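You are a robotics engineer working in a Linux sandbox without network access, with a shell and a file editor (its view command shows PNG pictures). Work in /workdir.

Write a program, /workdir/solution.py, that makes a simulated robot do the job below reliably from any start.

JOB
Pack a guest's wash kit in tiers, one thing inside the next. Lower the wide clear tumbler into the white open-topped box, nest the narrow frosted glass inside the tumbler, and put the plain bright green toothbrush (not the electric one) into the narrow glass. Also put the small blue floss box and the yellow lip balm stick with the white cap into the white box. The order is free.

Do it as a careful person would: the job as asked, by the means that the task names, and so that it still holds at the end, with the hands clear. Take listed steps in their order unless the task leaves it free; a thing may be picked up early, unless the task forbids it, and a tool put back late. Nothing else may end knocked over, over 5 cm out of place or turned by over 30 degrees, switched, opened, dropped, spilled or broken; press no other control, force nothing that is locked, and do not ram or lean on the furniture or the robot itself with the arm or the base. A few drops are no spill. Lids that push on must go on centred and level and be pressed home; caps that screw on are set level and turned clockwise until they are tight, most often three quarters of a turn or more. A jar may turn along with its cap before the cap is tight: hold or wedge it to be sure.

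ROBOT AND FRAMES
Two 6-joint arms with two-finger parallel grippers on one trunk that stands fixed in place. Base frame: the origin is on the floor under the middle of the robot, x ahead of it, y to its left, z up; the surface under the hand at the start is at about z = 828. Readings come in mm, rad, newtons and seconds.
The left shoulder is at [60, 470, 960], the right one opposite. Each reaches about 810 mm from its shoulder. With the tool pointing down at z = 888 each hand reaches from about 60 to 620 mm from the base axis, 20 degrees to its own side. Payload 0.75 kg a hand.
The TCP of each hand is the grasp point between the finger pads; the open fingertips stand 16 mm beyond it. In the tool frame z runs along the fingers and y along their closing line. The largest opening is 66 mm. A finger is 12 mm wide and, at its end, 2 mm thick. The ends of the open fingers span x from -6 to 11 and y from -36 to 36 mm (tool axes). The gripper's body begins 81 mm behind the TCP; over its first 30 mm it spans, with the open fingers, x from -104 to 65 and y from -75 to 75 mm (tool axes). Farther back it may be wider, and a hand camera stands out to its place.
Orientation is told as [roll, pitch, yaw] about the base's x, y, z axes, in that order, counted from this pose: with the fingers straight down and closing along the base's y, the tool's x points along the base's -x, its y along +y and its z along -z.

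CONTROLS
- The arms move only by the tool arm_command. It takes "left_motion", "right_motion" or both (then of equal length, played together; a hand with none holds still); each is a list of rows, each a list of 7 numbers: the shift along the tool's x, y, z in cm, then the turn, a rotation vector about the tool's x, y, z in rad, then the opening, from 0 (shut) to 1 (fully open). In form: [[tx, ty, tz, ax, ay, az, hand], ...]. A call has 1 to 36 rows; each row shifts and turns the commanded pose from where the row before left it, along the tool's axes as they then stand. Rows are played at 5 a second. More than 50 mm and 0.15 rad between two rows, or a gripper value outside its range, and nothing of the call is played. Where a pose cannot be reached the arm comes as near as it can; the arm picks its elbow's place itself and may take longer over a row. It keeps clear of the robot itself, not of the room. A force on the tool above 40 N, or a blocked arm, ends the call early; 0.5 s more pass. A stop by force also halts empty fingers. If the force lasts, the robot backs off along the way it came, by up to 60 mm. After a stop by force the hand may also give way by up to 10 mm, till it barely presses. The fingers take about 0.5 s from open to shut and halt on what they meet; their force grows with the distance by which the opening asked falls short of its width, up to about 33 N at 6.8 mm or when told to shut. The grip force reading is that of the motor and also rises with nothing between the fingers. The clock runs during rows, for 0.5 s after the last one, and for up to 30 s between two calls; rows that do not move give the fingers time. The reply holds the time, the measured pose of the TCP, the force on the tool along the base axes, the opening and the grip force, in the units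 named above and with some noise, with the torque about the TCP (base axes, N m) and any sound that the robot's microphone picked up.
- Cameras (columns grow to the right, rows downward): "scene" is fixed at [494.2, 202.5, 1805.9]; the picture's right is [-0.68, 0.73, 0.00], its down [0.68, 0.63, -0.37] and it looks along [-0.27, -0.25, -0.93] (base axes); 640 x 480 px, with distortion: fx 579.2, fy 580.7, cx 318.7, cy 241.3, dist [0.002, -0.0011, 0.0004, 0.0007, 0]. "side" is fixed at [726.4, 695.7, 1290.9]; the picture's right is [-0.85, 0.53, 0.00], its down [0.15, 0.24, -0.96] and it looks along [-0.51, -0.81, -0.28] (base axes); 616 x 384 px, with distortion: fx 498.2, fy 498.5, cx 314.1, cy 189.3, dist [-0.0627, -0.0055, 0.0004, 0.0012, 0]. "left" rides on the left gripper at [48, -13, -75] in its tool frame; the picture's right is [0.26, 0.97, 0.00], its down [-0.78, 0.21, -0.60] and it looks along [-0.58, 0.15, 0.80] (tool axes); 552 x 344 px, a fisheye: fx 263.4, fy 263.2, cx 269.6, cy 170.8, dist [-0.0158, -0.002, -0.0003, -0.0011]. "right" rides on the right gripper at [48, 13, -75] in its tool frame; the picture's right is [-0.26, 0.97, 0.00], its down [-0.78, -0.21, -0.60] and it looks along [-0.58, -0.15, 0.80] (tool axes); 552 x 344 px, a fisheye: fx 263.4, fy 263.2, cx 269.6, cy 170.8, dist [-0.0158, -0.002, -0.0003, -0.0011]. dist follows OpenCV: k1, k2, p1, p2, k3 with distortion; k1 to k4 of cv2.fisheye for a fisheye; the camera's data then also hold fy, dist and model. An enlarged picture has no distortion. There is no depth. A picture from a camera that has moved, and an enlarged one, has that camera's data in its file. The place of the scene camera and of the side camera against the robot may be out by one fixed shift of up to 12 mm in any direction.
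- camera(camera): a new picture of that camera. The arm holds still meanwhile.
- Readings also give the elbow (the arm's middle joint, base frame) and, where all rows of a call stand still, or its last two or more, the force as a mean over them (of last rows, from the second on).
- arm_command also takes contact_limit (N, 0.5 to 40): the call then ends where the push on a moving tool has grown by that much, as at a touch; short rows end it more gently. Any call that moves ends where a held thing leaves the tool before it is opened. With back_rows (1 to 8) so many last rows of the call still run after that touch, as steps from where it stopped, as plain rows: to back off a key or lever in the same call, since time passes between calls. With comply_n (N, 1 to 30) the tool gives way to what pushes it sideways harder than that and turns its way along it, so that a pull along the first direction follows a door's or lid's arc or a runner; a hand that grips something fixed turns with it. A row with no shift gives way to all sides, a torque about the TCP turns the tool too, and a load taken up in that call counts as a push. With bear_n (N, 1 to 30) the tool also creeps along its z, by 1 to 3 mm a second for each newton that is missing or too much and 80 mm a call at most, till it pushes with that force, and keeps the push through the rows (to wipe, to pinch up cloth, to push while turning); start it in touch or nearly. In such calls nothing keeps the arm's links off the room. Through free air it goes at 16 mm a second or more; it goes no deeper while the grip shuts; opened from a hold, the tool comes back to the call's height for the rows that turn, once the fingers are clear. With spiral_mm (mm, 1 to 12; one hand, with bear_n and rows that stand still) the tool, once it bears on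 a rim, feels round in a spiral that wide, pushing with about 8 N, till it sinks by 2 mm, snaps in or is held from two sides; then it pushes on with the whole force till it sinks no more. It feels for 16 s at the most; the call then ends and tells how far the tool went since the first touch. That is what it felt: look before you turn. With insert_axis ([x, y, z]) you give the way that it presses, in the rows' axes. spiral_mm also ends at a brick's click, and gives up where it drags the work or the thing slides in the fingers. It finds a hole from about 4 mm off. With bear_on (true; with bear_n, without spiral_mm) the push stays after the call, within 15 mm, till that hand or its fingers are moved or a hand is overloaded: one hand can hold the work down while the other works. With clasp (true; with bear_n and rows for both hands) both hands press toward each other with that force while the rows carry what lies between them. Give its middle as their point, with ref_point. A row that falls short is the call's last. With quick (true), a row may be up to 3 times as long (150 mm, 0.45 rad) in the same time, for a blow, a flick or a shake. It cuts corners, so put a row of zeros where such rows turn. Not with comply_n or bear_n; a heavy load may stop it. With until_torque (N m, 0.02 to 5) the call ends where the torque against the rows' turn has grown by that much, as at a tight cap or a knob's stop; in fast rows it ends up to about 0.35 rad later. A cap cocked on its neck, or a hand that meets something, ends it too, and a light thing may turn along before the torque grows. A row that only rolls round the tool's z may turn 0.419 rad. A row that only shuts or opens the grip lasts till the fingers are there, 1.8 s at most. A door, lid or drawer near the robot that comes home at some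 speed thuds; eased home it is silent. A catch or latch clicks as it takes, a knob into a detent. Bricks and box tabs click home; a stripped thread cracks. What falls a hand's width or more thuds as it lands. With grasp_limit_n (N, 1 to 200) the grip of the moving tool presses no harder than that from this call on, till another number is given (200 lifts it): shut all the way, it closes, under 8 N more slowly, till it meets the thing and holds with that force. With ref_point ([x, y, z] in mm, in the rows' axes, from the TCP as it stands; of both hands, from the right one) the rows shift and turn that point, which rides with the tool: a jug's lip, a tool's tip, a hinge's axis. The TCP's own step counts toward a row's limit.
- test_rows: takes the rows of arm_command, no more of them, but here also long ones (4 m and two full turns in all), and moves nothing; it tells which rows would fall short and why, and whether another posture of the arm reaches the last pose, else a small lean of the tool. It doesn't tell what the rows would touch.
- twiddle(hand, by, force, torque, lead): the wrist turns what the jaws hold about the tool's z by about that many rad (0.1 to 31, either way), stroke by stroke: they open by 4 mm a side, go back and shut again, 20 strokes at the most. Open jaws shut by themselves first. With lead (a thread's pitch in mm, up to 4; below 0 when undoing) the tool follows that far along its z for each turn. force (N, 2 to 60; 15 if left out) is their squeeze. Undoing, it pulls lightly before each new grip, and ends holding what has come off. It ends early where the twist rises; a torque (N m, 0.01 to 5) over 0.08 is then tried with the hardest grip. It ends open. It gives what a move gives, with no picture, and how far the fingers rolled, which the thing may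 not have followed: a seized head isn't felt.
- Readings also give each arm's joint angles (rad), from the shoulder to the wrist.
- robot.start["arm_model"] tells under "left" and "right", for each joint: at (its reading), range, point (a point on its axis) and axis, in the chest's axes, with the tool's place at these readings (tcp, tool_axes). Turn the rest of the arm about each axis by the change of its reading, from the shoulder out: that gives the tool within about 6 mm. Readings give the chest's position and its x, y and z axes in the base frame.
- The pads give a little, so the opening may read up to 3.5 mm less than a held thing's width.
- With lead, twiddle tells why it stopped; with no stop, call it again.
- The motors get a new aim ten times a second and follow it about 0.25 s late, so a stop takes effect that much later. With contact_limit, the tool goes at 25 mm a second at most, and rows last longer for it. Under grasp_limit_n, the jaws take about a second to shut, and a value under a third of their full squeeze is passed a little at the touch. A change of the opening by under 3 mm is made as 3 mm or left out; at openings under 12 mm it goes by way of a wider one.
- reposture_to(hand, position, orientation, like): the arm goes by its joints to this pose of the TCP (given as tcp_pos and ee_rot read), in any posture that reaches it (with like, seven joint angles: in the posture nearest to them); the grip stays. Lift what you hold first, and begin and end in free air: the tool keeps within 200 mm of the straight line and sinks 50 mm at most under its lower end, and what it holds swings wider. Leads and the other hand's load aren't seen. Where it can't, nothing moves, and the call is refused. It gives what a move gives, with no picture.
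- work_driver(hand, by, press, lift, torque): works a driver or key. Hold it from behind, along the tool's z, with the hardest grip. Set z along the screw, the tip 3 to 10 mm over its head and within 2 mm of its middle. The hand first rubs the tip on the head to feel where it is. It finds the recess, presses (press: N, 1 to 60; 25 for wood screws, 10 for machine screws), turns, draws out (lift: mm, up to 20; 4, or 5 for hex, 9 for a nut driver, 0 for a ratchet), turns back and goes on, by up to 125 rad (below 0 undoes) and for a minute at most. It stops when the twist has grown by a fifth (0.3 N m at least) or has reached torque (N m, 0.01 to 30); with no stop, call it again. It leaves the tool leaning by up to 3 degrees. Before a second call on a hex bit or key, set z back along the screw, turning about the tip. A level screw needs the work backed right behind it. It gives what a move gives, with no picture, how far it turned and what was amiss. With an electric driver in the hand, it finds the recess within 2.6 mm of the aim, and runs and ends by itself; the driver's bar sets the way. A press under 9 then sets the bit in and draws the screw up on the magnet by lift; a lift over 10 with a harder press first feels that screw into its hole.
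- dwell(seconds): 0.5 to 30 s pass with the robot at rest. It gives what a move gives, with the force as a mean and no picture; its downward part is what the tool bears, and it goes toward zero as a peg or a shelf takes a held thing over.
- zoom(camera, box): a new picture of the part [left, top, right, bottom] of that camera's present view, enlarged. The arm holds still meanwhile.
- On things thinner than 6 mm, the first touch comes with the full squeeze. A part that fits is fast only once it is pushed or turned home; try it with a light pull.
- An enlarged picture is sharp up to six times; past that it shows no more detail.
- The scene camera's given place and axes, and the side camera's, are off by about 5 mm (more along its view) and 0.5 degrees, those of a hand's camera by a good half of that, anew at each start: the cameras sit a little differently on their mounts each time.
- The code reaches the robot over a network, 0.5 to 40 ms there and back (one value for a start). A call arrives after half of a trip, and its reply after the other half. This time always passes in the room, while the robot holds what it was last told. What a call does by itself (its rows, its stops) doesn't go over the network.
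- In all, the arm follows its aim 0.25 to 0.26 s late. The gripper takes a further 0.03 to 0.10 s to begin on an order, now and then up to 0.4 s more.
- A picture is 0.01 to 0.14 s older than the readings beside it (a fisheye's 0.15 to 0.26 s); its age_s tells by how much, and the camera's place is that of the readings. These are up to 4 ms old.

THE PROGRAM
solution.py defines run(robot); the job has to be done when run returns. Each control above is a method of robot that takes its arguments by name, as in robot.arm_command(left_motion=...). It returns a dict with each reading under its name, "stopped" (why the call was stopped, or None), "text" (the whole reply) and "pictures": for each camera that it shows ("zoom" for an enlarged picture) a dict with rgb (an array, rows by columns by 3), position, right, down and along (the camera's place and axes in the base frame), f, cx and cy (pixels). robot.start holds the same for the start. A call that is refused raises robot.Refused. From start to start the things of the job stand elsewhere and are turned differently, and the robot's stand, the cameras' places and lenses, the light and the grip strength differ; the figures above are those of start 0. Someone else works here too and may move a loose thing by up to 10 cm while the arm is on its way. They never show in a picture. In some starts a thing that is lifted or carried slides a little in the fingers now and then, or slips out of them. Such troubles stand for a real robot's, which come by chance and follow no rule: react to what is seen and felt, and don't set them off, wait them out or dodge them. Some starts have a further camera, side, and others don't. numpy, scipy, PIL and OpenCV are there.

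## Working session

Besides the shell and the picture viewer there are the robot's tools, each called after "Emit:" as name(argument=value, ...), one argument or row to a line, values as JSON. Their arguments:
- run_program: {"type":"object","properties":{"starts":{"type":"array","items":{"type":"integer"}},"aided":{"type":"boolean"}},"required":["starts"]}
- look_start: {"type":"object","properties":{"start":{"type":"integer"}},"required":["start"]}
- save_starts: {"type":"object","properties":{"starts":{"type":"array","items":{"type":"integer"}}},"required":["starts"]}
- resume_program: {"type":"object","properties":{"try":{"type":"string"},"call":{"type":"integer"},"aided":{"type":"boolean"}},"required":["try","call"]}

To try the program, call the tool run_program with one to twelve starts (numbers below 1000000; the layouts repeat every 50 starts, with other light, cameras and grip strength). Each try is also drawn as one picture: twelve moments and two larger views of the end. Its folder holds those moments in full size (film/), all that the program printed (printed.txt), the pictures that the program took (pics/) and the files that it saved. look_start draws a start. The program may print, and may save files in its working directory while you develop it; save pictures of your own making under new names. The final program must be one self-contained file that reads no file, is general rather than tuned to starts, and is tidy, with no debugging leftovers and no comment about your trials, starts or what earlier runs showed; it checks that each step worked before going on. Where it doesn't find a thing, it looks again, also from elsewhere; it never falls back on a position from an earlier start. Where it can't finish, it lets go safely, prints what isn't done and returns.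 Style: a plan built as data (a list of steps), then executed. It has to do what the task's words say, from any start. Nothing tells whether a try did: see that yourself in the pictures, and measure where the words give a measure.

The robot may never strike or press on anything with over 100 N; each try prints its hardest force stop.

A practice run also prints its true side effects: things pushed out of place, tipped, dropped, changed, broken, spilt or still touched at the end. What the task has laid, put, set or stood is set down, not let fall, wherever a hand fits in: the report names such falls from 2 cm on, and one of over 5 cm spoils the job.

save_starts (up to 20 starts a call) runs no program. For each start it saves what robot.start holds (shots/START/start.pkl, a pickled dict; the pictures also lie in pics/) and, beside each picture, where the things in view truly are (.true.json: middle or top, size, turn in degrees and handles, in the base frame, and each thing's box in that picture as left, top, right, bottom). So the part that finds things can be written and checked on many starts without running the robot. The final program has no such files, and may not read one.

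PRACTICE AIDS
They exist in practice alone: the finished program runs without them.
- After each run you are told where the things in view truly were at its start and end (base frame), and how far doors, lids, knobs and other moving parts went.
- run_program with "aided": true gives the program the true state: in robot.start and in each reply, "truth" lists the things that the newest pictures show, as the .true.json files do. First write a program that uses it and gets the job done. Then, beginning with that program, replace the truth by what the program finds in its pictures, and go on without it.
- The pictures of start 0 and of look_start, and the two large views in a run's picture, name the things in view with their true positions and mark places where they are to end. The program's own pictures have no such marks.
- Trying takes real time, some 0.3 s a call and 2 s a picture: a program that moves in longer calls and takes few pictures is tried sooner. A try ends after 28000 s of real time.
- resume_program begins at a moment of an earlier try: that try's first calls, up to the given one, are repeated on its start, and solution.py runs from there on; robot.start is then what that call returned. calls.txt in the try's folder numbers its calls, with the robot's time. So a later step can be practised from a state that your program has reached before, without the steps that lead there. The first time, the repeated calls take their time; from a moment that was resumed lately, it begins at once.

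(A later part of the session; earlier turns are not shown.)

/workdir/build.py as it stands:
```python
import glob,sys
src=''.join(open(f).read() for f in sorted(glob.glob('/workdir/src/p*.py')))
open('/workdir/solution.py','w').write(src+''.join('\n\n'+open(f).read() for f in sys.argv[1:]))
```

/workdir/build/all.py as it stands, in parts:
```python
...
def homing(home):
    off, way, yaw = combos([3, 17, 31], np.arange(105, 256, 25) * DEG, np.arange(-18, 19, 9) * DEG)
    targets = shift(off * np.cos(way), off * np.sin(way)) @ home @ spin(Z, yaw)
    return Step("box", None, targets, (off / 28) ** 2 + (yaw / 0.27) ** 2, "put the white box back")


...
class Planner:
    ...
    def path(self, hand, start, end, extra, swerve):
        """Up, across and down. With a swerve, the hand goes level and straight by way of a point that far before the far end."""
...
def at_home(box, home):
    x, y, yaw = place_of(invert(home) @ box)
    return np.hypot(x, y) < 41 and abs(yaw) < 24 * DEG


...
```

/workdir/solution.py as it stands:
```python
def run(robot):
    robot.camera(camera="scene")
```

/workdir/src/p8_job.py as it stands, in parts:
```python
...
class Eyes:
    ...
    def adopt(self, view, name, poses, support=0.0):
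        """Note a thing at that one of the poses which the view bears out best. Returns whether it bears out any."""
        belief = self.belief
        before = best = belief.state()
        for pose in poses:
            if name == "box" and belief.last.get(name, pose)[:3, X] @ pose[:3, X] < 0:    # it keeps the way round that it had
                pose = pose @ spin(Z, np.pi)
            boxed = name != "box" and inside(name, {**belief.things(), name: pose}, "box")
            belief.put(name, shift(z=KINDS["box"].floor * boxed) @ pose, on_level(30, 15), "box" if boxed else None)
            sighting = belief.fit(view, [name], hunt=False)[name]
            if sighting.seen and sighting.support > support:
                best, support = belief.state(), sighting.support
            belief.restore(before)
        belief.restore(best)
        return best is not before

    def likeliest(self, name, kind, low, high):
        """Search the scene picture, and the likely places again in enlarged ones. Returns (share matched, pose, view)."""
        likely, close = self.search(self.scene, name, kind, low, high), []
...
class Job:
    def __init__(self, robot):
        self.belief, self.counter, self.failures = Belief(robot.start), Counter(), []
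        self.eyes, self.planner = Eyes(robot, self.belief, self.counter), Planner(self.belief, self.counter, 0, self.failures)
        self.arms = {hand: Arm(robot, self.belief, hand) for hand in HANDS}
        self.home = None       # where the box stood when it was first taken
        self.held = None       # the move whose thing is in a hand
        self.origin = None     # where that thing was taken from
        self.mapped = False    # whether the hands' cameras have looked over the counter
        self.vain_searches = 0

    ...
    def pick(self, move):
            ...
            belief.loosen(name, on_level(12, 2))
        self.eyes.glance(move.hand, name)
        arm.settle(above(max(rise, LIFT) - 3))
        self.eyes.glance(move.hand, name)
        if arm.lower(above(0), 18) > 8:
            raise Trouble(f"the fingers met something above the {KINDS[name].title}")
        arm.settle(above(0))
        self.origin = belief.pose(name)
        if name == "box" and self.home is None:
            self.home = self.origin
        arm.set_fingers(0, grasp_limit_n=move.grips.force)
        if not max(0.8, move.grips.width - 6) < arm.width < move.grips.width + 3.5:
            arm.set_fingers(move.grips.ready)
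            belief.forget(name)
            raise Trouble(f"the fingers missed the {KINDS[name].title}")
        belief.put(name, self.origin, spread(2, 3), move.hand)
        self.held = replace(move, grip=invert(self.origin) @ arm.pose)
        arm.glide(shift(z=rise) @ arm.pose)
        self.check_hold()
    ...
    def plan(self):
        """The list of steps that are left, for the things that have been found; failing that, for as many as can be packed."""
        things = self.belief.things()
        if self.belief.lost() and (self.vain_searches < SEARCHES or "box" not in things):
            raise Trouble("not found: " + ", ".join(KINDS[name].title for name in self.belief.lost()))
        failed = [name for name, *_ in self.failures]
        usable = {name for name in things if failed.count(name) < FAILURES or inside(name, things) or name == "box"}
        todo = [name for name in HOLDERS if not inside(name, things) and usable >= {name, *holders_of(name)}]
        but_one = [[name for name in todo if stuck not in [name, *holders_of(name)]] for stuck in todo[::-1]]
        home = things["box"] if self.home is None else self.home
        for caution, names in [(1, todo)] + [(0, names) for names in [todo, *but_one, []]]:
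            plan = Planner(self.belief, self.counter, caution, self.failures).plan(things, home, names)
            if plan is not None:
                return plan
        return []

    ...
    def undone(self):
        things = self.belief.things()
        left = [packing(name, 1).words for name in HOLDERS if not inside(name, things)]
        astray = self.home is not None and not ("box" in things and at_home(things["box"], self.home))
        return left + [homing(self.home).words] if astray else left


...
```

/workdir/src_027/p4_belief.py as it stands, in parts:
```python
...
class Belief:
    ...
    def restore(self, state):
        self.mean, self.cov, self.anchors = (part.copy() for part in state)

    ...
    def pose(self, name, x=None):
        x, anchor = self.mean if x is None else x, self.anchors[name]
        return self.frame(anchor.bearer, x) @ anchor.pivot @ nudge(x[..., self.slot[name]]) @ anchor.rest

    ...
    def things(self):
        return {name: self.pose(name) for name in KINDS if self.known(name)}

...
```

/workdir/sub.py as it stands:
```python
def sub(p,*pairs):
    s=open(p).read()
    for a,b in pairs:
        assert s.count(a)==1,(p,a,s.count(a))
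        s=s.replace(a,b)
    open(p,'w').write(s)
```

```bash
cd /workdir; cat src/p1*.py src/p2*.py
```

```text
"""Pack a wash kit: floss, lip balm and tumbler into the box, glass into the tumbler, brush into the glass.

Things are found by fitting their outlines to the pictures. The same fits calibrate the scene camera and
both arms. Grips and paths are chosen against a model of the hand. Lengths are in mm, angles in rad.
"""
import contextlib
import functools
import itertools
from dataclasses import dataclass, replace

import cv2
import numpy as np
from scipy.spatial.transform import Rotation

X, Y, Z = range(3)
DEG = np.pi / 180
COUNTER = 828.0
HANDS = ("left", "right")


class Trouble(Exception):
    """A step did not work as planned."""


class Overload(Trouble):
    """An arm was stopped by the force on it."""


# ---------------------------------------------------------------- poses (4 x 4, may be stacked)

def shift(x=0.0, y=0.0, z=0.0):
    x, y, z = np.broadcast_arrays(x, y, z)
    T = np.zeros(x.shape + (4, 4)) + np.eye(4)
    T[..., 0, 3], T[..., 1, 3], T[..., 2, 3] = x, y, z
    return T


def spin(axis, angle):
    angle = np.asarray(angle, float)
    T = np.zeros(angle.shape + (4, 4)) + np.eye(4)
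    i, j = (axis + 1) % 3, (axis + 2) % 3
    T[..., i, i] = T[..., j, j] = np.cos(angle)
    T[..., j, i], T[..., i, j] = np.sin(angle), -np.sin(angle)
    return T


def nudge(step):
    """The pose for a shift and a rotation vector."""
    step = np.asarray(step, float)
    T = shift(step[..., 0], step[..., 1], step[..., 2])
    T[..., :3, :3] = Rotation.from_rotvec(step[..., 3:].reshape(-1, 3)).as_matrix().reshape(T.shape[:-2] + (3, 3))
    return T


def step_of(T):
    """The shift and the rotation vector of a pose."""
    turn = Rotation.from_matrix(T[..., :3, :3].reshape(-1, 3, 3)).as_rotvec().reshape(T.shape[:-2] + (3,))
    return np.concatenate([T[..., :3, 3], turn], -1)


def extent(steps):
    """The size of shifts and turns, with a turn counted as the way of a point 300 mm out."""
    return np.maximum(np.linalg.norm(steps[..., :3], axis=-1), 300 * np.linalg.norm(steps[..., 3:], axis=-1))


def invert(T):
    out = np.zeros_like(T)
    out[..., :3, :3] = np.swapaxes(T[..., :3, :3], -1, -2)
    out[..., :3, 3] = -np.einsum("...ij,...j->...i", out[..., :3, :3], T[..., :3, 3])
    out[..., 3, 3] = 1
    return out


def apply(T, points):
    return points @ np.swapaxes(T[..., :3, :3], -1, -2) + T[..., None, :3, 3]


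def flat(place):
    """The pose for (x, y, yaw)."""
    place = np.asarray(place, float)
    return shift(place[..., 0], place[..., 1]) @ spin(Z, place[..., 2])


def place_of(T):
    return np.stack([T[..., 0, 3], T[..., 1, 3], np.arctan2(T[..., 1, 0], T[..., 0, 0])], -1)


def blend(A, B, share):
    """Poses on the straight way from A to B."""
    return A @ nudge(np.multiply.outer(share, step_of(invert(A) @ B)))


def pointing(yaw, lean=0.0):
    """The tool pointing down, turned by yaw, with its fingers leant toward where the hand camera looks."""
    return spin(Z, yaw) @ spin(Y, np.pi - np.asarray(lean, float))


def stands(pose):
    return pose[Z, Z] > 0.7


def unit(v):
    return v / (np.linalg.norm(v, axis=-1, keepdims=True) + 1e-12)


def wrap(angle):
    return (angle + np.pi) % (2 * np.pi) - np.pi


def combos(*axes):
    """All combinations of the values, as one array for each axis."""
    return [a.ravel() for a in np.meshgrid(*[np.asarray(a, float) for a in axes], indexing="ij")]


class Kinematics:
    """Joints: azimuth, upper arm from the vertical, elbow bend, forearm roll, wrist pitch, wrist roll."""

    LOW = np.array([-2.0, -0.9, 0.38, -1.7, 0.3, -2.85])
    HIGH = np.array([2.0, 1.33, 2.4, 1.7, 2.08, 2.85])
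    EASY_BEND, LEAST_BEND = 1.05, 0.78    # the straighter the elbow, the greater a force the joints' friction reads as

    def __init__(self, model, chest):
        points = np.array(model["point"])
        self.shoulder = points[1] + chest
        self.upper = np.linalg.norm(points[3] - points[1])
        self.fore = np.linalg.norm(points[5] - points[3])
        self.hand = np.linalg.norm(model["tcp"] - points[5])

    def forward(self, q):
        az, up, bend, twist, pitch, roll = np.moveaxis(q, -1, 0)
        return (shift(*self.shoulder) @ spin(Z, az) @ spin(Y, up) @ shift(z=self.upper) @ spin(Y, bend)
                @ shift(z=self.fore) @ spin(Z, twist) @ spin(Y, pitch) @ spin(Z, roll) @ shift(z=self.hand))

    def inverse(self, T, least_bend=0.0):
        d = T[..., :3, 3] - self.hand * T[..., :3, 2] - self.shoulder
        az = np.arctan2(d[..., 1], d[..., 0])
        cosine = ((d ** 2).sum(-1) - self.upper ** 2 - self.fore ** 2) / (2 * self.upper * self.fore)
        bend = np.arccos(np.clip(cosine, -1, np.cos(least_bend)))
        up = (np.arctan2(np.hypot(d[..., 0], d[..., 1]), d[..., 2])
              - np.arctan2(self.fore * np.sin(bend), self.upper + self.fore * np.cos(bend)))
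        M = spin(Y, -up - bend) @ spin(Z, -az) @ T
        return np.stack([az, up, bend, np.arctan2(M[..., 1, 2], M[..., 0, 2]), np.arccos(np.clip(M[..., 2, 2], -1, 1)),
                         np.arctan2(M[..., 2, 1], -M[..., 2, 0])], -1)

    def slack(self, q):
        """How far the joints are from their working limits; below 0 the pose is out of reach."""
        return np.minimum(q - self.LOW, self.HIGH - q).min(-1)

    def lever(self, q):
        """How far the wrist stands out from the shoulder and from the elbow, in metres."""
        fore = self.fore * np.sin(q[..., 1] + q[..., 2])
        return (self.upper * np.sin(q[..., 1]) + fore) / 1000, fore / 1000


# ---------------------------------------------------------------- the things and their outlines

WHITE, BLUE, GREEN, YELLOW, BLACK, WALL, LIP, FROST, DARK_RING, PALE_RING = range(10)
FINGERTIP, WIDEST = 15.3, 66.0


def strokes(point, tangent, out, cue, limit=-1.0, rounding=0.0):
    """Outline samples. Each shows where the silhouette's normal lies within `limit` (a cosine) of `out`."""
    rows = np.ones((len(point), 13))
    rows[:, 0:3], rows[:, 3:6], rows[:, 6:9] = point, unit(np.array(tangent, float)), unit(np.array(out, float))
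    rows[:, 9:12] = limit, rounding, cue
    return rows


def faint(*parts):
    """Samples that help a fit but often do not show."""
    rows = np.vstack(parts)
    rows[:, 12] = 0.5
    return rows


def spaced(a, b, step):
    count = max(1, int(round(np.linalg.norm(np.subtract(b, a)) / step)))
    return np.add(a, np.multiply.outer((np.arange(count) + 0.5) / count, np.subtract(b, a)))


def circle(radius, step):
    angle = spaced(0, 2 * np.pi, step / radius)
    return np.stack([np.cos(angle), np.sin(angle), 0 * angle], 1)


def ring(radius, z, cue, step, facing=0):
    """A circle that always shows, or the edge of a cylinder's end that faces up (1) or down (-1)."""
    out = circle(radius, step)
    return strokes(out * radius + [0, 0, z], np.cross([0, 0, 1], out), out + [0, 0, facing], cue, 0.707 if facing else -1)


def flanks(radii, heights, cue, step):
    axis = spaced([0, 0, heights[0]], [0, 0, heights[1]], step)
    rows = np.vstack([strokes(axis, [0, 0, 1], [side, 0.01 * side, 0], cue) for side in (-1, 1)])
    rows[:, 10] = np.interp(rows[:, Z], heights, radii)
    return rows


def cuboid(half_x, half_y, low, high):
    return np.stack(np.meshgrid([-half_x, half_x], [-half_y, half_y], [low, high], indexing="ij"), -1)


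def block(corners, cue, step, rounding=0.0):
    """The edges of a solid with 2 x 2 x 2 corners."""
    middle, rows = corners.mean((0, 1, 2)), []
    for axis, i, j in itertools.product(range(3), (0, 1), (0, 1)):
        c = np.moveaxis(corners, axis, 0)
        a, b = c[:, i, j]
        normals = [unit(np.cross(b - a, other - a)) for other in (c[0, 1 - i, j], c[0, i, 1 - j])]
        first, second = [n * np.sign(n @ (a - middle)) for n in normals]
        rows.append(strokes(spaced(a, b, step), b - a, first + second, cue, first @ unit(first + second), rounding))
    return np.vstack(rows)


def box_outline():
    c = cuboid(71.0, 46.0, 0.0, 125.0)[:, :, 1].reshape(4, 3)[[0, 1, 3, 2, 0]]
    lip = [strokes(spaced(a, b, 12), b - a, -(a + b) * [1, 1, 0], LIP) for a, b in zip(c, c[1:])]
    return np.vstack([block(cuboid(72.5, 47.5, 2.5, 122.5), WALL, 8, 2.5), faint(*lip)])


def brush_outline():
    head = block(cuboid(10.5, 4.0, 158.0, 184.0) + [6.0, 0, 0], GREEN, 5)
    return np.vstack([flanks((5.1, 3.85), (2, 154), GREEN, 8), ring(5, 0, GREEN, 4, -1),
                      head[(head[:, Z] > 159) | (head[:, X] > 6)]])


def glass_outline():
    return np.vstack([ring(24.8, 105, FROST, 3.5, 1), ring(23.4, 105, PALE_RING, 3.5, -1),
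                      faint(ring(19.2, 6, FROST, 7), flanks((21.0, 24.0), (10, 100), FROST, 10))])


def lying_glass_outline():
    return np.vstack([flanks((21.9, 24.7), (3, 102), FROST, 5), ring(24.8, 105, FROST, 5, 1), ring(21.8, 0, FROST, 5, -1)])


def balm_outline():
    return np.vstack([ring(8.6, 65.7, WHITE, 2.5, 1), flanks((9, 9), (41, 64), WHITE, 4), ring(9, 40, WHITE, 3, -1),
                      flanks((8.9, 8.9), (2, 34), YELLOW, 7), ring(8.5, 0, YELLOW, 5, -1)])


def finger_outline(opening):
    rows = []
    for side in (-1, 1):
        corners = np.array([[[(x + back * dx, side * (opening / 2 + y + back * dy), FINGERTIP - back) for back in (0, 36)]
                             for y, dy in ((-0.08, 0.093), (1.63, 0.434))] for x, dx in ((-1.4, -0.347), (8.4, 0.199))])
        edges = block(corners, BLACK, 1.5)
        rows.append(edges[edges[:, Z] > FINGERTIP - 30])
    return np.vstack(rows)


@dataclass(frozen=True)
class Kind:
    """A thing in its own frame: the origin is in the middle of its foot and z runs up it."""
    title: str
    half: tuple          # half its length and width
    height: float
    outline: np.ndarray
    rests: tuple         # (pose on a surface, period of its yaw, colour at its middle or None) for each way it may rest
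    grain: float         # how finely it is searched for
    wall: float = 0.0
    floor: float = 0.0
    taper: float = 0.0   # how much narrower its foot is, on each side
    proof: float = 0.55  # the share of its outline that must show for it to count as found

    @property
    def round(self):
        return self.half[0] == self.half[1]

    @property
    def middle(self):
        return shift(z=self.height / 2)

    @property
    def radius(self):
        return float(np.linalg.norm([*self.half, self.height / 2]))


def lying(height, thickness, roll=0.0):
    return shift(-height / 2, 0, thickness / 2) @ spin(Y, np.pi / 2) @ spin(Z, roll)


UPRIGHT = np.eye(4)
KINDS = {
    "box": Kind("white box", (75, 50), 125, box_outline(), ((UPRIGHT, np.pi, None),), 12, wall=4, floor=4, proof=0.68),
    "tumbler": Kind("tumbler", (40, 40), 92, ring(38.5, 91.5, DARK_RING, 4), ((UPRIGHT, 0, None),), 3,
                    wall=3, floor=12, taper=3),
    "glass": Kind("narrow glass", (25, 25), 105, glass_outline(), ((UPRIGHT, 0, None),), 2.5, wall=3, floor=8, taper=3),
    "floss": Kind("floss box", (22.5, 9), 50, block(cuboid(21.6, 8.1, 0.8, 49.2), BLUE, 4, 0.8),
                  ((UPRIGHT, np.pi, BLUE), (lying(50, 18, np.pi / 2), np.pi, BLUE), (lying(50, 45), np.pi, BLUE)), 4),
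    "balm": Kind("lip balm", (9, 9), 66, balm_outline(), ((UPRIGHT, 0, None), (lying(66, 17.5), 2 * np.pi, YELLOW)), 3.5),
    "brush": Kind("toothbrush", (5, 5), 184, brush_outline(),
                  tuple((lying(184, 10, roll), 2 * np.pi, GREEN) for roll in (np.pi / 2, -np.pi / 2)), 4),
}
LYING_GLASS = replace(KINDS["glass"], outline=lying_glass_outline(), grain=7, proof=0.75,
                      rests=((shift(-52.5, 0, 22) @ spin(Y, np.pi / 2 - 3 / 105), np.pi, None),))
BOX_INSIDE = np.array([71.0, 46.0])
HOLDERS = {"tumbler": "box", "floss": "box", "balm": "box", "glass": "tumbler", "brush": "glass"}
SMALL = ("floss", "balm")
COLOURS = {"floss": BLUE, "balm": YELLOW, "brush": GREEN}


def outline_of(name, pose):
    return (LYING_GLASS if name == "glass" and not stands(pose) else KINDS[name]).outline
```

```bash
cd /workdir; cat src/p4*.py; cat dbg.py; cat summ.py
```

```text
# ---------------------------------------------------------------- where everything truly is

def reading(reply, hand):
    T = shift(*reply[hand + "_tcp_pos"])
    T[:3, :3] = Rotation.from_euler("xyz", reply[hand + "_ee_rot"]).as_matrix()
    return T @ spin(Y, np.pi)


def spread(mm, degrees):
    return np.concatenate([np.broadcast_to(mm, 3), np.broadcast_to(degrees, 3) * DEG])


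@dataclass
class Anchor:
    """A thing lies at pivot @ (its error) @ rest, in the frame of the hand or thing that bears it, or of the base."""
    bearer: str
    pivot: np.ndarray
    rest: np.ndarray


@dataclass
class Sighting:
    clear: float     # share of the outline that is not hidden
    support: float   # share of that which the picture bears out
    count: int
    bare: float      # share of the outline that has surely nothing before it, not even a glass
    vacant: float    # share of that which shows no edge

    @property
    def seen(self):
        return self.clear > 0.25 and self.support > 0.55 and self.count >= 14

    @property
    def missing(self):
        return self.bare > 0.4 and self.vacant > 0.65


class Belief:
    """One Gaussian over the errors of the cameras, the arms' readings and the things' poses."""

    def __init__(self, start):
        keys = (["scene", "shake"] + [(hand, part) for hand in HANDS for part in ("joints", "base", "mount")]
                + list(KINDS) + [(name, "warp") for name in KINDS])
        self.slot = {key: slice(6 * i, 6 * i + 6) for i, key in enumerate(keys)}
        self.mean, self.cov = np.zeros(6 * len(keys)), np.zeros((6 * len(keys),) * 2)
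        self.anchors, self.last, self.opening, self.read, self.mount = {}, {}, {}, {}, {}
        self.random = np.random.default_rng(0)
        self.arms = {hand: Kinematics(start["arm_model"][hand], np.array(start["chest position"])) for hand in HANDS}
        self.note(start)
        self.reset("scene", spread((7, 7, 10), 0.5))
        for hand in HANDS:
            self.reset((hand, "joints"), np.array([1.0, 0.8, 0.8, 2.8, 2.2, 3.2]) * DEG)
            self.reset((hand, "base"), spread(5, 0.4))
            self.reset((hand, "mount"), spread(3.5, 0.3))

    def note(self, reply):
        for hand in HANDS:
            self.read[hand], self.opening[hand] = reading(reply, hand), reply[hand + "_gripper_width"]

    def state(self):
        return self.mean.copy(), self.cov.copy(), dict(self.anchors)

    def restore(self, state):
        self.mean, self.cov, self.anchors = (part.copy() for part in state)

    def reset(self, key, sigma):
        part = self.slot[key]
        self.mean[part] = self.cov[part] = self.cov[:, part] = 0
        self.loosen(key, sigma)

    def loosen(self, key, sigma):
        self.cov[self.slot[key], self.slot[key]] += np.diag(np.square(sigma))

    def tool(self, hand, read=None, x=None):
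        """The true pose of a hand that reads so."""
        x, arm = self.mean if x is None else x, self.arms[hand]
        joints = arm.inverse(self.read[hand] if read is None else read) + x[..., self.slot[hand, "joints"]]
        return self.base(hand, x) @ arm.forward(joints)

    def base(self, hand, x):
        shoulder = self.arms[hand].shoulder
        return shift(*shoulder) @ nudge(x[..., self.slot[hand, "base"]]) @ shift(*-shoulder)

    def joints(self, hand, pose, least_bend=0.0):
        """What the joints read when the hand is truly at this pose."""
        return (self.arms[hand].inverse(invert(self.base(hand, self.mean)) @ pose, least_bend)
                - self.mean[self.slot[hand, "joints"]])

    def eye(self, view, x=None):
        x = self.mean if x is None else x
        if view.camera == "scene":
            T = view.read @ nudge(x[..., self.slot["scene"]])
        else:
            mount = self.mount[view.camera]
            T = self.tool(view.camera, view.read @ invert(mount), x) @ mount @ nudge(x[..., self.slot[view.camera, "mount"]])
        return T @ nudge(x[..., self.slot["shake"]])

    def pose(self, name, x=None):
        x, anchor = self.mean if x is None else x, self.anchors[name]
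        return self.frame(anchor.bearer, x) @ anchor.pivot @ nudge(x[..., self.slot[name]]) @ anchor.rest

    def frame(self, bearer, x=None):
        return self.tool(bearer, x=x) if bearer in HANDS else self.pose(bearer, x) if bearer else UPRIGHT

    def put(self, name, pose, sigma, bearer=None):
        """Note a thing at this pose; its error turns about the TCP if a hand bears it, else about its middle."""
        pose = invert(self.frame(bearer)) @ pose
        pivot = UPRIGHT if bearer in HANDS else shift(*(pose @ KINDS[name].middle)[:3, 3])
        self.anchors[name] = Anchor(bearer, pivot, invert(pivot) @ pose)
        self.reset(name, sigma)

    def forget(self, name):
        self.last[name] = self.pose(name)
        del self.anchors[name]

    def lost(self):
        return [name for name in KINDS if name not in self.anchors]

    def known(self, name):
        """Whether it is known where a thing and whatever bears it are."""
        bearer = self.anchors[name].bearer if name in self.anchors else name
        return bearer != name and (bearer not in KINDS or self.known(bearer))

    def things(self):
        return {name: self.pose(name) for name in KINDS if self.known(name)}

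    def borne_by(self, bearer):
        return [name for name in KINDS if name in self.anchors and self.anchors[name].bearer == bearer]

    def take(self, camera, picture):
        """Make a view of a new picture."""
        view = View(camera, picture)
        self.reset("shake", spread(0.01, 0.005) if camera == "scene" else spread(0.5, 0.12))
        if camera != "scene":
            self.mount.setdefault(camera, invert(self.read[camera]) @ view.read)
            self.read[camera] = view.read @ invert(self.mount[camera])
        return view

    def walls(self, view, name):
        """The box's pose in the camera's frame, where it may hide this thing."""
        if name in HOLDERS and self.known("box"):
            return invert(self.eye(view)) @ self.pose("box")
        return None

    def screen(self, view, name):
        """A mask of the pixels where the robot or other things may stand before this one."""
        eye, things = self.eye(view), self.things()
        away = {other: np.linalg.norm((pose @ KINDS[other].middle - eye)[:3, 3]) for other, pose in things.items()}
        return view.dim + silhouettes(view, eye, [(other, things[other]) for other in things if away[other] < away.get(name, 0)])

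    def relative(self, view, names, x):
        to_camera = invert(self.eye(view, x))
        return [to_camera @ (self.tool(view.camera, x=x) if name == "fingers" else
                             self.pose(name, x) @ nudge(x[..., self.slot[name, "warp"]])) for name in names]

    def linearise(self, view, names, root, z):
        """Each thing's pose before the camera, and how it moves with the whitened errors z."""
        x = self.mean + root @ z + 1e-3 * np.vstack([np.zeros(len(root)), root.T])
        return [(T[0], step_of(invert(T[0]) @ T[1:]).T / 1e-3) for T in self.relative(view, names, x)]

    def hunt(self, view, names, outlines, root):
        """Search the errors that move the outlines most, for the best coarse match."""
        z = np.zeros(root.shape[1])
        parts = self.linearise(view, names, root, z)
        traces = [view.trace(outline, T[None]) for outline, (T, _) in zip(outlines, parts)]
        moves = np.vstack([(leverage(t) @ H)[view.shows(t.pixel, -40)] for t, (_, H) in zip(traces, parts)] + [z])
        _, sizes, ways = np.linalg.svd(moves / np.sqrt(len(moves)), full_matrices=False)
        if sizes[0] < 1.0:
            return z
        ways = ways[:7][sizes[:7] > 0.25]
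        centre, cov, slack = np.zeros(len(ways)), np.eye(len(ways)) * 1.5, min(8.0, sizes[0])
        walls = [self.walls(view, name) for name in names]
        for _ in range(2 + int(np.log2(sizes[0]))):
            tries = self.random.multivariate_normal(centre, cov, 1200)
            score = -0.5 * (tries ** 2).sum(1)
            for outline, (T, H), t, box in zip(outlines, parts, traces, walls):
                weight = np.clip(0.7 * t.clear.sum(), 30, 80)
                score += weight * view.match(outline[::2], T @ nudge(tries @ ways @ H.T), max(2.5, slack), box)
            best = tries[np.argsort(-score)[:30]]
            centre, cov, slack = best[:6].mean(0), np.atleast_2d(np.cov(best.T)) * 1.3, slack * 0.65
        return centre @ ways

    def fit(self, view, names, hunt=True):
        """Fit these things' outlines to a view and learn from those that it bears out."""
        if not names:
            return {}
        outlines = [finger_outline(self.opening[view.camera]) if name == "fingers" else outline_of(name, self.pose(name))
                    for name in names]
        for name in set(names) & set(KINDS):
            self.reset((name, "warp"), spread(0.35, 0.15))
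        values, vectors = np.linalg.eigh(self.cov)
        root = (vectors * np.sqrt(np.abs(values)))[:, values > 1e-11]
        root = np.hstack([np.zeros((len(root), len(names))), root])    # each outline may also look swollen or shrunk
        z = self.hunt(view, names, outlines, root) if hunt else np.zeros(root.shape[1])
        walls, screens, sightings = [self.walls(view, name) for name in names], [self.screen(view, name) for name in names], {}
        for stage, reach in enumerate((4, 3, 2, 2, 2)):
            rows, offsets = [], []
            for i, (name, (T, H)) in enumerate(zip(names, self.linearise(view, names, root, z))):
                t = view.trace(outlines[i], T[None], walls[i])
                offset, found = view.edges(t, reach)
                main, hit = t.trust == 1, found & (np.abs(offset) < 1.2)
                clear = main & t.clear
                bare = clear & (lookup(screens[i], *(t.pixel - 1.5 * t.across).T) < 0.1)
                sightings[name] = Sighting(share_of(clear, main), share_of(hit, clear), int((hit & clear).sum()),
                                           share_of(bare, main), share_of(~hit, bare))
                found &= stage < 4 or sightings[name].seen
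                slopes = leverage(t) @ H
                slopes[:, i] = 0.4
                rows.append((slopes * t.trust[:, None])[found])
                offsets.append(((offset - 0.4 * z[i]) * t.trust)[found])
            J, offset, change = np.vstack(rows), np.concatenate(offsets), np.zeros(len(z))
            for _ in range(4):
                weight = 1 / (1 + ((offset - J @ change) / (0.3 * reach)) ** 2) / 0.8 ** 2
                information = np.eye(len(z)) + J.T @ (J * weight[:, None])
                change = np.linalg.solve(information, J.T @ (weight * offset) - z)
            z = z + change
        if z @ z > 45:
            return {name: replace(sighting, support=0.0, vacant=1.0) for name, sighting in sightings.items()}
        self.mean = self.mean + root @ z
        self.cov = root @ np.linalg.solve(information, root.T)
        return sightings


def share_of(part, whole):
    return (part & whole).sum() / max(whole.sum(), 1)


def leverage(t):
    """Steps across the outline for each small shift and turn of the thing."""
    return np.hstack([t.normal, np.cross(t.point, t.normal)]) / t.grain[:, None]
import time as _time, traceback as _tb, builtins as _bi
_TN={'box':'brush box','tumbler':'rinsing cup','glass':'toothbrush glass','floss':'floss box','balm':'lip balm','brush':'toothbrush'}
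_log=open('log.txt','w'); _S={'n':0,'T':{},'call':0,'t':0,'pic':0}
np.set_printoptions(suppress=True,precision=1,linewidth=200)
def _L(*a): _bi.print(f"[{_S['call']} {_S['t']:.0f}s]",*a,file=_log,flush=True)
def print(*a):
    _L('>>',*a)
    if not a[0].startswith('Plan'): _bi.print(f"[{_S['call']}]",*a)
class _R:
    def __init__(s,r): s.r=r; s.start=r.start if all(h in r.start['pictures'] for h in HANDS) else {**r.start,'pictures':{h:r.camera(camera=h)['pictures'][h] for h in HANDS}}; s.Refused=r.Refused
    def __getattr__(s,k):
        def f(**kw):
            r=getattr(s.r,k)(**kw); _S['call']+=1; _S['t']=r.get('clock',_S['t']); _S['T']={t['name']:t for t in r.get('truth',[])} or _S['T']
            if k=='arm_command':
                h='left' if 'left_motion' in kw else 'right'; _S['F']=r[h+'_contact_force']
                if np.linalg.norm(_S['F'])>33: _L('  force',_S['F'],'bend',r[h+'_joint angles'][3])
                if r['stopped']: _L('STOP',r['stopped'],r[h+'_tcp_pos'],'w',r[h+'_gripper_width'])
                for line in r['text'].split('\n'):
                    if any(w in line for w in ('sound','heard','thud','short','reach')): _L('TEXT',line[:200])
            return r
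        return f
def _fmt(S): return ' '.join(f"{n[:3]}:{s.clear:.1f}/{s.support:.2f}{'' if s.seen else '!' if s.missing else '?'}" for n,s in S.items() if s.clear>.2)
_fit=Belief.fit
def _fit2(b,v,names,hunt=True):
    before={n:(invert(b.eye(v))@b.pose(n)@KINDS[n].middle)[:3,3] for n in names if n in KINDS}
    S=_fit(b,v,names,hunt)
    if 'fingers' in names: return S
    jump=max([np.linalg.norm((invert(b.eye(v))@b.pose(n)@KINDS[n].middle)[:3,3]-p) for n,p in before.items() if S[n].seen]+[0])
    k=2 if v.camera!='scene' else 1
    im=cv2.resize(np.ascontiguousarray(v.lens['rgb'][...,::-1]),None,fx=k,fy=k,interpolation=cv2.INTER_CUBIC)
    for n,T in zip(names,b.relative(v,names,b.mean)):
        t=v.trace(outline_of(n,b.pose(n)),T[None],b.walls(v,n)); o,f=v.edges(t,2)
        for p,c,ff,oo in zip(t.pixel,t.clear,f,o):
            if abs(p).max()<5000: cv2.circle(im,tuple(int(a) for a in np.round((p+.5)*k-.5)),k,(0,255,255) if ff and abs(oo)<1.2 else (0,0,255) if c else (255,128,0),-1)
    cv2.imwrite(f"f{_S['call']:03d}.jpg",im,[cv2.IMWRITE_JPEG_QUALITY,80])
    held=[n for n in names if b.anchors[n].bearer in HANDS]; x=''
    for n in held:
        T=b.pose(n); t=_S['T'].get(_TN[n]); x+=f" held {(T@KINDS[n].middle)[:3,3]} tilt {np.arccos(np.clip(T[2,2],-1,1))/DEG:.1f}"+(f" true {t['centre']} {t['tilt']}" if t else '')
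    _L('  fit',v.camera[0],_fmt(S),f'jump {jump:.1f}',x); return S
Belief.fit=_fit2
def _wrap(cls,name,before=None,after=None):
    old=getattr(cls,name)
    def new(s,*a,**k):
        if before: before(s,*a,**k)
        r=old(s,*a,**k)
        if after: after(s,r,*a,**k)
        return r
    setattr(cls,name,new)
_wrap(Job,'pick',lambda s,m:_L('PICK',m.name,m.hand,f'lean {np.arccos(-m.grip[2,2])/DEG:.0f} cost {m.cost:.1f} from',s.belief.pose(m.name)[:3,3],'to',m.target[:3,3]))
_wrap(Job,'let_go',lambda s,h,**k:_L('LETGO',s.held.name,s.belief.pose(s.held.name)[:3,3]))
_wrap(Job,'carry_low',None,lambda s,r,h,p:_L('  low until',s.arms[h].pose[:3,3],'of',p[:3,3]))
_wrap(Job,'place',lambda s,st:_L('PLACE',st.words))
_wrap(Arm,'lower',None,lambda s,r,pose,*a,**k:_L('  lower',(s.pose-pose)[:3,3],'F',_S['F']))
_wrap(Arm,'settle',None,lambda s,r,pose,*a,**k:_L('  settle',(s.pose-pose)[:3,3],f"{np.linalg.norm(step_of(invert(pose)@s.pose)[3:])/DEG:.1f}"))
_wrap(Arm,'set_fingers',None,lambda s,r,o,**k:_L('  fingers',o,'->',s.width))
import pickle as _pk
def _dump(s,things,home,todo):
    _pk.dump(dict(mean=s.belief.mean,counter=s.counter.__dict__,things=things,home=home,arms={h:a.__dict__ for h,a in s.belief.arms.items()}),open(f"plan{_S['call']:03d}.pkl",'wb'))
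_wrap(Planner,'plan',_dump)
_run=run
def run(robot):
    t0=_time.time()
    try: _run(_R(robot))
    finally: _L('END real %.0f cpu %.0f'%(_time.time()-t0,_time.process_time()))
import sys,glob,re
for d in sorted(glob.glob(f'/workdir/runs/{sys.argv[1]}_*'),key=lambda d:int(d.split('start')[-1])):
    L=open(d+'/log.txt').read().split('\n')
    print(d.split('/')[-1],' '.join(f"{m[1][:3]}{m[2][0]}{m[3]}" for l in L for m in [re.search(r'PICK (\w+) (\w+) lean (\d+)',l)] if m), L[-2][-30:], 'Fstops',sum('STOP' in l and 'force' in l for l in L))
    last=None; n=0
    for l in L:
        if ('>>' in l and 'Plan' not in l) or 'TEXT' in l:
            k=re.sub(r'\d+','',l)[:60]
            if k!=last and n<8: print('    ',re.sub(r'stopped in row \d+ \(\w+ hand\)','',l)[:110]); n+=1
            last=k
```

```bash
cd /workdir; cat sub.py; cat > /tmp/e.py <<'EOF'
import sys; sys.path.insert(0,'/workdir')
from sub import sub
sub('/workdir/src/p4_belief.py',
 ('keys = (["scene", "shake"] + [','keys = (["scene", "shake", "home"] + ['),
 ('''    def forget(self, name):
''','''    def mark_home(self):
        """Keep the box's present pose as its home, which later pictures refine along with the cameras."""
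        box, home = self.slot["box"], self.slot["home"]
        self.anchors["home"], self.mean[home], self.cov[home] = self.anchors["box"], self.mean[box], self.cov[box]
        self.cov[:, home] = self.cov[:, box]

    def forget(self, name):
'''))
sub('/workdir/src/p8_job.py',
 ('''        belief.restore(best)
        return best is not before
''','''        belief.restore(best)
        if "box" in belief.anchors and "home" not in belief.anchors:
            belief.mark_home()
        return best is not before
'''),
 ('''        self.home = None       # where the box stood when it was first taken
''',''),
 ('''        if name == "box" and self.home is None:
            self.home = self.origin
''',''),
 ('''        home = things["box"] if self.home is None else self.home
''',''),
 ('''.plan(things, home, names)''','''.plan(things, self.belief.pose("home"), names)'''),
 ('''        astray = self.home is not None and not ("box" in things and at_home(things["box"], self.home))
        return left + [homing(self.home).words] if astray else left
''','''        in_place = "box" in things and at_home(things["box"], self.belief.pose("home"))
        return left if in_place else left + ["leave the white box in its place"]
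'''))
EOF
python3 /tmp/e.py; grep -n "home" src/*.py; cat src/p7*.py
```

```text
def sub(p,*pairs):
    s=open(p).read()
    for a,b in pairs:
        assert s.count(a)==1,(p,a,s.count(a))
        s=s.replace(a,b)
    open(p,'w').write(s)
src/p4_belief.py:44:        keys = (["scene", "shake", "home"] + [(hand, part) for hand in HANDS for part in ("joints", "base", "mount")]
src/p4_belief.py:114:    def mark_home(self):
src/p4_belief.py:115:        """Keep the box's present pose as its home, which later pictures refine along with the cameras."""
src/p4_belief.py:116:        box, home = self.slot["box"], self.slot["home"]
src/p4_belief.py:117:        self.anchors["home"], self.mean[home], self.cov[home] = self.anchors["box"], self.mean[box], self.cov[box]
src/p4_belief.py:118:        self.cov[:, home] = self.cov[:, box]
src/p6_plan.py:107:def homing(home):
src/p6_plan.py:109:    targets = shift(off * np.cos(way), off * np.sin(way)) @ home @ spin(Z, yaw)
src/p6_plan.py:419:    def stations(self, things, home, todo):
src/p6_plan.py:426:        base = np.append(0, base + 4 + 2 * carry + np.linalg.norm(poses[:, :2, 3] - home[:2, 3], axis=1) / 150)
src/p6_plan.py:436:                        extra = np.minimum(extra, self.filling(home[None], name, end, things) + 1)
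src/p6_plan.py:441:    def plan(self, things, home, todo):
src/p6_plan.py:443:        best, stations = None, self.stations(things, home, todo) if set(todo) - {"brush"} else [(None, 1)]
src/p6_plan.py:446:            back = [] if station is None and at_home(things["box"], home) else [homing(home)]
src/p6_plan.py:475:def at_home(box, home):
src/p6_plan.py:476:    x, y, yaw = place_of(invert(home) @ box)
src/p8_job.py:72:        if "box" in belief.anchors and "home" not in belief.anchors:
src/p8_job.py:73:            belief.mark_home()
src/p8_job.py:456:            plan = Planner(self.belief, self.counter, caution, self.failures).plan(things, self.belief.pose("home"), names)
src/p8_job.py:499:        in_place = "box" in things and at_home(things["box"], self.belief.pose("home"))


# ---------------------------------------------------------------- moving

class Arm:
    """Moves one hand to true poses, and makes up for the sag and the friction of its joints."""

    def __init__(self, robot, belief, hand):
        self.robot, self.belief, self.hand, self.model = robot, belief, hand, belief.arms[hand]
        self.command, self.opening = belief.read[hand], WIDEST
        self.inch_below = 0.0                       # the bend of the elbow under which the arm goes by inches
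        self.sense = np.zeros(6)                    # the way that each joint last moved
        self.lag = np.tile([0.0, 1.0], (6, 1))      # each joint's offset, and its friction as a share of the usual
        self.doubt = np.tile(np.diag([0.008, 0.2]) ** 2, (6, 1, 1))

    @property
    def pose(self):
        return self.belief.tool(self.hand)

    @property
    def joints(self):
        return self.model.inverse(self.belief.read[self.hand])

    @property
    def width(self):
        return self.belief.opening[self.hand]

    def usual(self, q):
        """The usual sag and friction of the joints in this posture."""
        reach, fore = self.model.lever(q)
        return (np.array([0, -10 + 42 * reach, 3, 0, 0, 0]) / 1000, np.array([3.5, 5 + 38 * reach, 13, 3, 7, 4]) / 1000)

    def learn(self, drift):
        sag, friction = self.usual(self.joints)
        slopes = np.stack([np.ones(6), -self.sense * friction], 1)
        self.doubt[:, 0, 0] += drift ** 2
        spread_ = np.einsum("jab,jb->ja", self.doubt, slopes)
        gain = spread_ / ((spread_ * slopes).sum(1, keepdims=True) + 0.002 ** 2)
        surprise = self.joints - self.model.inverse(self.command) - sag - (self.lag * slopes).sum(1)
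        self.lag += gain * surprise[:, None]
        self.doubt -= gain[:, :, None] * spread_[:, None, :]

    def play(self, poses, **options):
        """Command these poses, one a row."""
        before = np.concatenate([self.command[None], poses[:-1]])
        steps = np.vstack([np.tile(step / count, (count, 1)) for step in step_of(invert(before) @ poses)
                           for count in [int(extent(step) / 42) + 1]])
        for part in np.array_split(steps, (len(steps) - 1) // 36 + 1):
            rows = [[*(step[:3] / 10).tolist(), *step[3:].tolist(), self.opening / WIDEST] for step in part]
            reply = self.robot.arm_command(**{self.hand + "_motion": rows}, **options)
            self.belief.note(reply)
            self.command = functools.reduce(np.matmul, nudge(part), self.command)
            if reply["stopped"]:
                self.command, self.sense = self.belief.read[self.hand], np.zeros(6)
                self.doubt[:, 0, 0] += 0.01 ** 2
                raise (Overload if "force" in reply["stopped"] else Trouble)(f"the {self.hand} arm {reply['stopped']}")

    def follow(self, path, pace, touching=False):
        """Go through these joint readings, at most `pace` mm a row. A stretched arm that is stopped goes on by inches."""
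        for tries_left in (2, 1, 0):
            try:
                return self.pass_through(path, pace, touching)
            except Overload:
                if not tries_left or self.joints[2] > self.model.EASY_BEND + 0.2:
                    raise
                self.inch_below = max(self.inch_below, self.joints[2] + 0.15)
                path = path[np.abs(path - self.joints).max(1).argmin():]

    def pass_through(self, path, pace, touching):
        path = np.vstack([self.joints, path])
        poses = self.model.forward(path)
        length = np.cumsum(np.append(0, extent(step_of(invert(poses[:-1]) @ poses[1:])) + 1e-6))
        count = int(length[-1] / pace * np.pi / 2) + 2
        calls = count // 30 + 1
        ease = 0.5 - 0.5 * np.cos(np.linspace(0, np.pi, count // calls + 1))
        for call in range(calls):
            way = np.stack([np.interp((call + ease) / calls * length[-1], length, joint) for joint in path.T], 1)
            stages = [stage for before, q in zip(way, way[1:]) for stage in self.stages(before, q)]
            for first in range(0, len(stages), 32):
                aims = [self.aim(*stage) for stage in stages[first:first + 32]]
                self.play(self.model.forward(np.array(aims + aims[-1:])))
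            if not touching:
                self.learn(0.002 + 0.01 * np.abs(way[-1] - way[0]).max())

    def stages(self, before, q):
        """The rows for one step, as (joints, their change, those that rest).

        By inches, shoulder and elbow take turns, the one that lifts first, so that their friction does not add up.
        """
        change = q - before
        if min(before[2], q[2]) > self.inch_below:
            return [(q, change, [])]
        count, rows = int(max(abs(change[1]) / 0.01, abs(change[2]) / 0.02)) + 1, []
        first, second = (1, 2) if change[1] < change[2] else (2, 1)
        for point in np.linspace(before, q, count + 1)[1:]:
            halfway = point - change / count * (np.arange(6) == second)
            rows += [(halfway, np.sign(change), [second])] * 2 + [(point, np.sign(change), [first])] * 2
        return rows

    def aim(self, q, change, resting_joints):
        """The command that brings the joints to q."""
        self.sense = np.clip(self.sense + change / 0.002, -1, 1)
        self.sense[resting_joints] = 0
        sag, friction = self.usual(q)
        return q - sag - self.lag[:, 0] + 0.9 * self.sense * friction * self.lag[:, 1]

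    def glide(self, pose, pace=14.0, touching=False):
        """Go straight to a pose, or as near as the joints allow."""
        path = self.belief.joints(self.hand, blend(self.pose, pose, np.linspace(0, 1, 9)[1:]), 0.3)
        self.follow(np.clip(path, self.model.LOW - 0.15, self.model.HIGH + 0.08), pace, touching)

    def settle(self, pose, beyond=0.0, pace=14.0):
        """Go straight to a pose, and correct until a point this far below the TCP is where it should be."""
        point = invert(pose) @ shift(z=-beyond) @ pose
        for _ in range(4):
            self.glide(pose, pace)
            miss = ((self.pose - pose) @ point)[:3, 3]
            if np.linalg.norm(miss) < 1.6 and np.linalg.norm(step_of(invert(pose) @ self.pose)[3:]) < 1.2 * DEG:
                break
        if np.hypot(*miss[:2]) > 6.5 or abs(miss[Z]) > 9:
            raise Trouble(f"the {self.hand} hand does not get to its aim")

    def lower(self, pose, stage, landing=False):
        """Go down to a pose in stages until the hand no longer follows. Returns how far it stays above the pose."""
        start, give = self.pose, 4.5 if landing else 7.0
        count = int(max(start[Z, 3] - pose[Z, 3], 0) / stage) + 1
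        for aim in blend(start, pose, np.arange(1, count + 1) / count):
            self.glide(aim, touching=True)
            height = self.pose[Z, 3]
            if height - aim[Z, 3] > give:
                if landing:
                    break
                self.glide(shift(z=-5) @ aim, touching=True)
                if height - self.pose[Z, 3] < 2.5:
                    break
            if not landing:
                self.learn(0.004)
        return self.pose[Z, 3] - pose[Z, 3]

    def set_fingers(self, opening, **options):
        self.opening = opening
        self.doubt[:, 0, 0] += 0.005 ** 2
        self.play(np.stack([self.command] * 3), **options)
```

```bash
cd /workdir; python3 build.py dbg.py; python3 -c "import ast;ast.parse(open('solution.py').read())"
```

```text
(no output)
```

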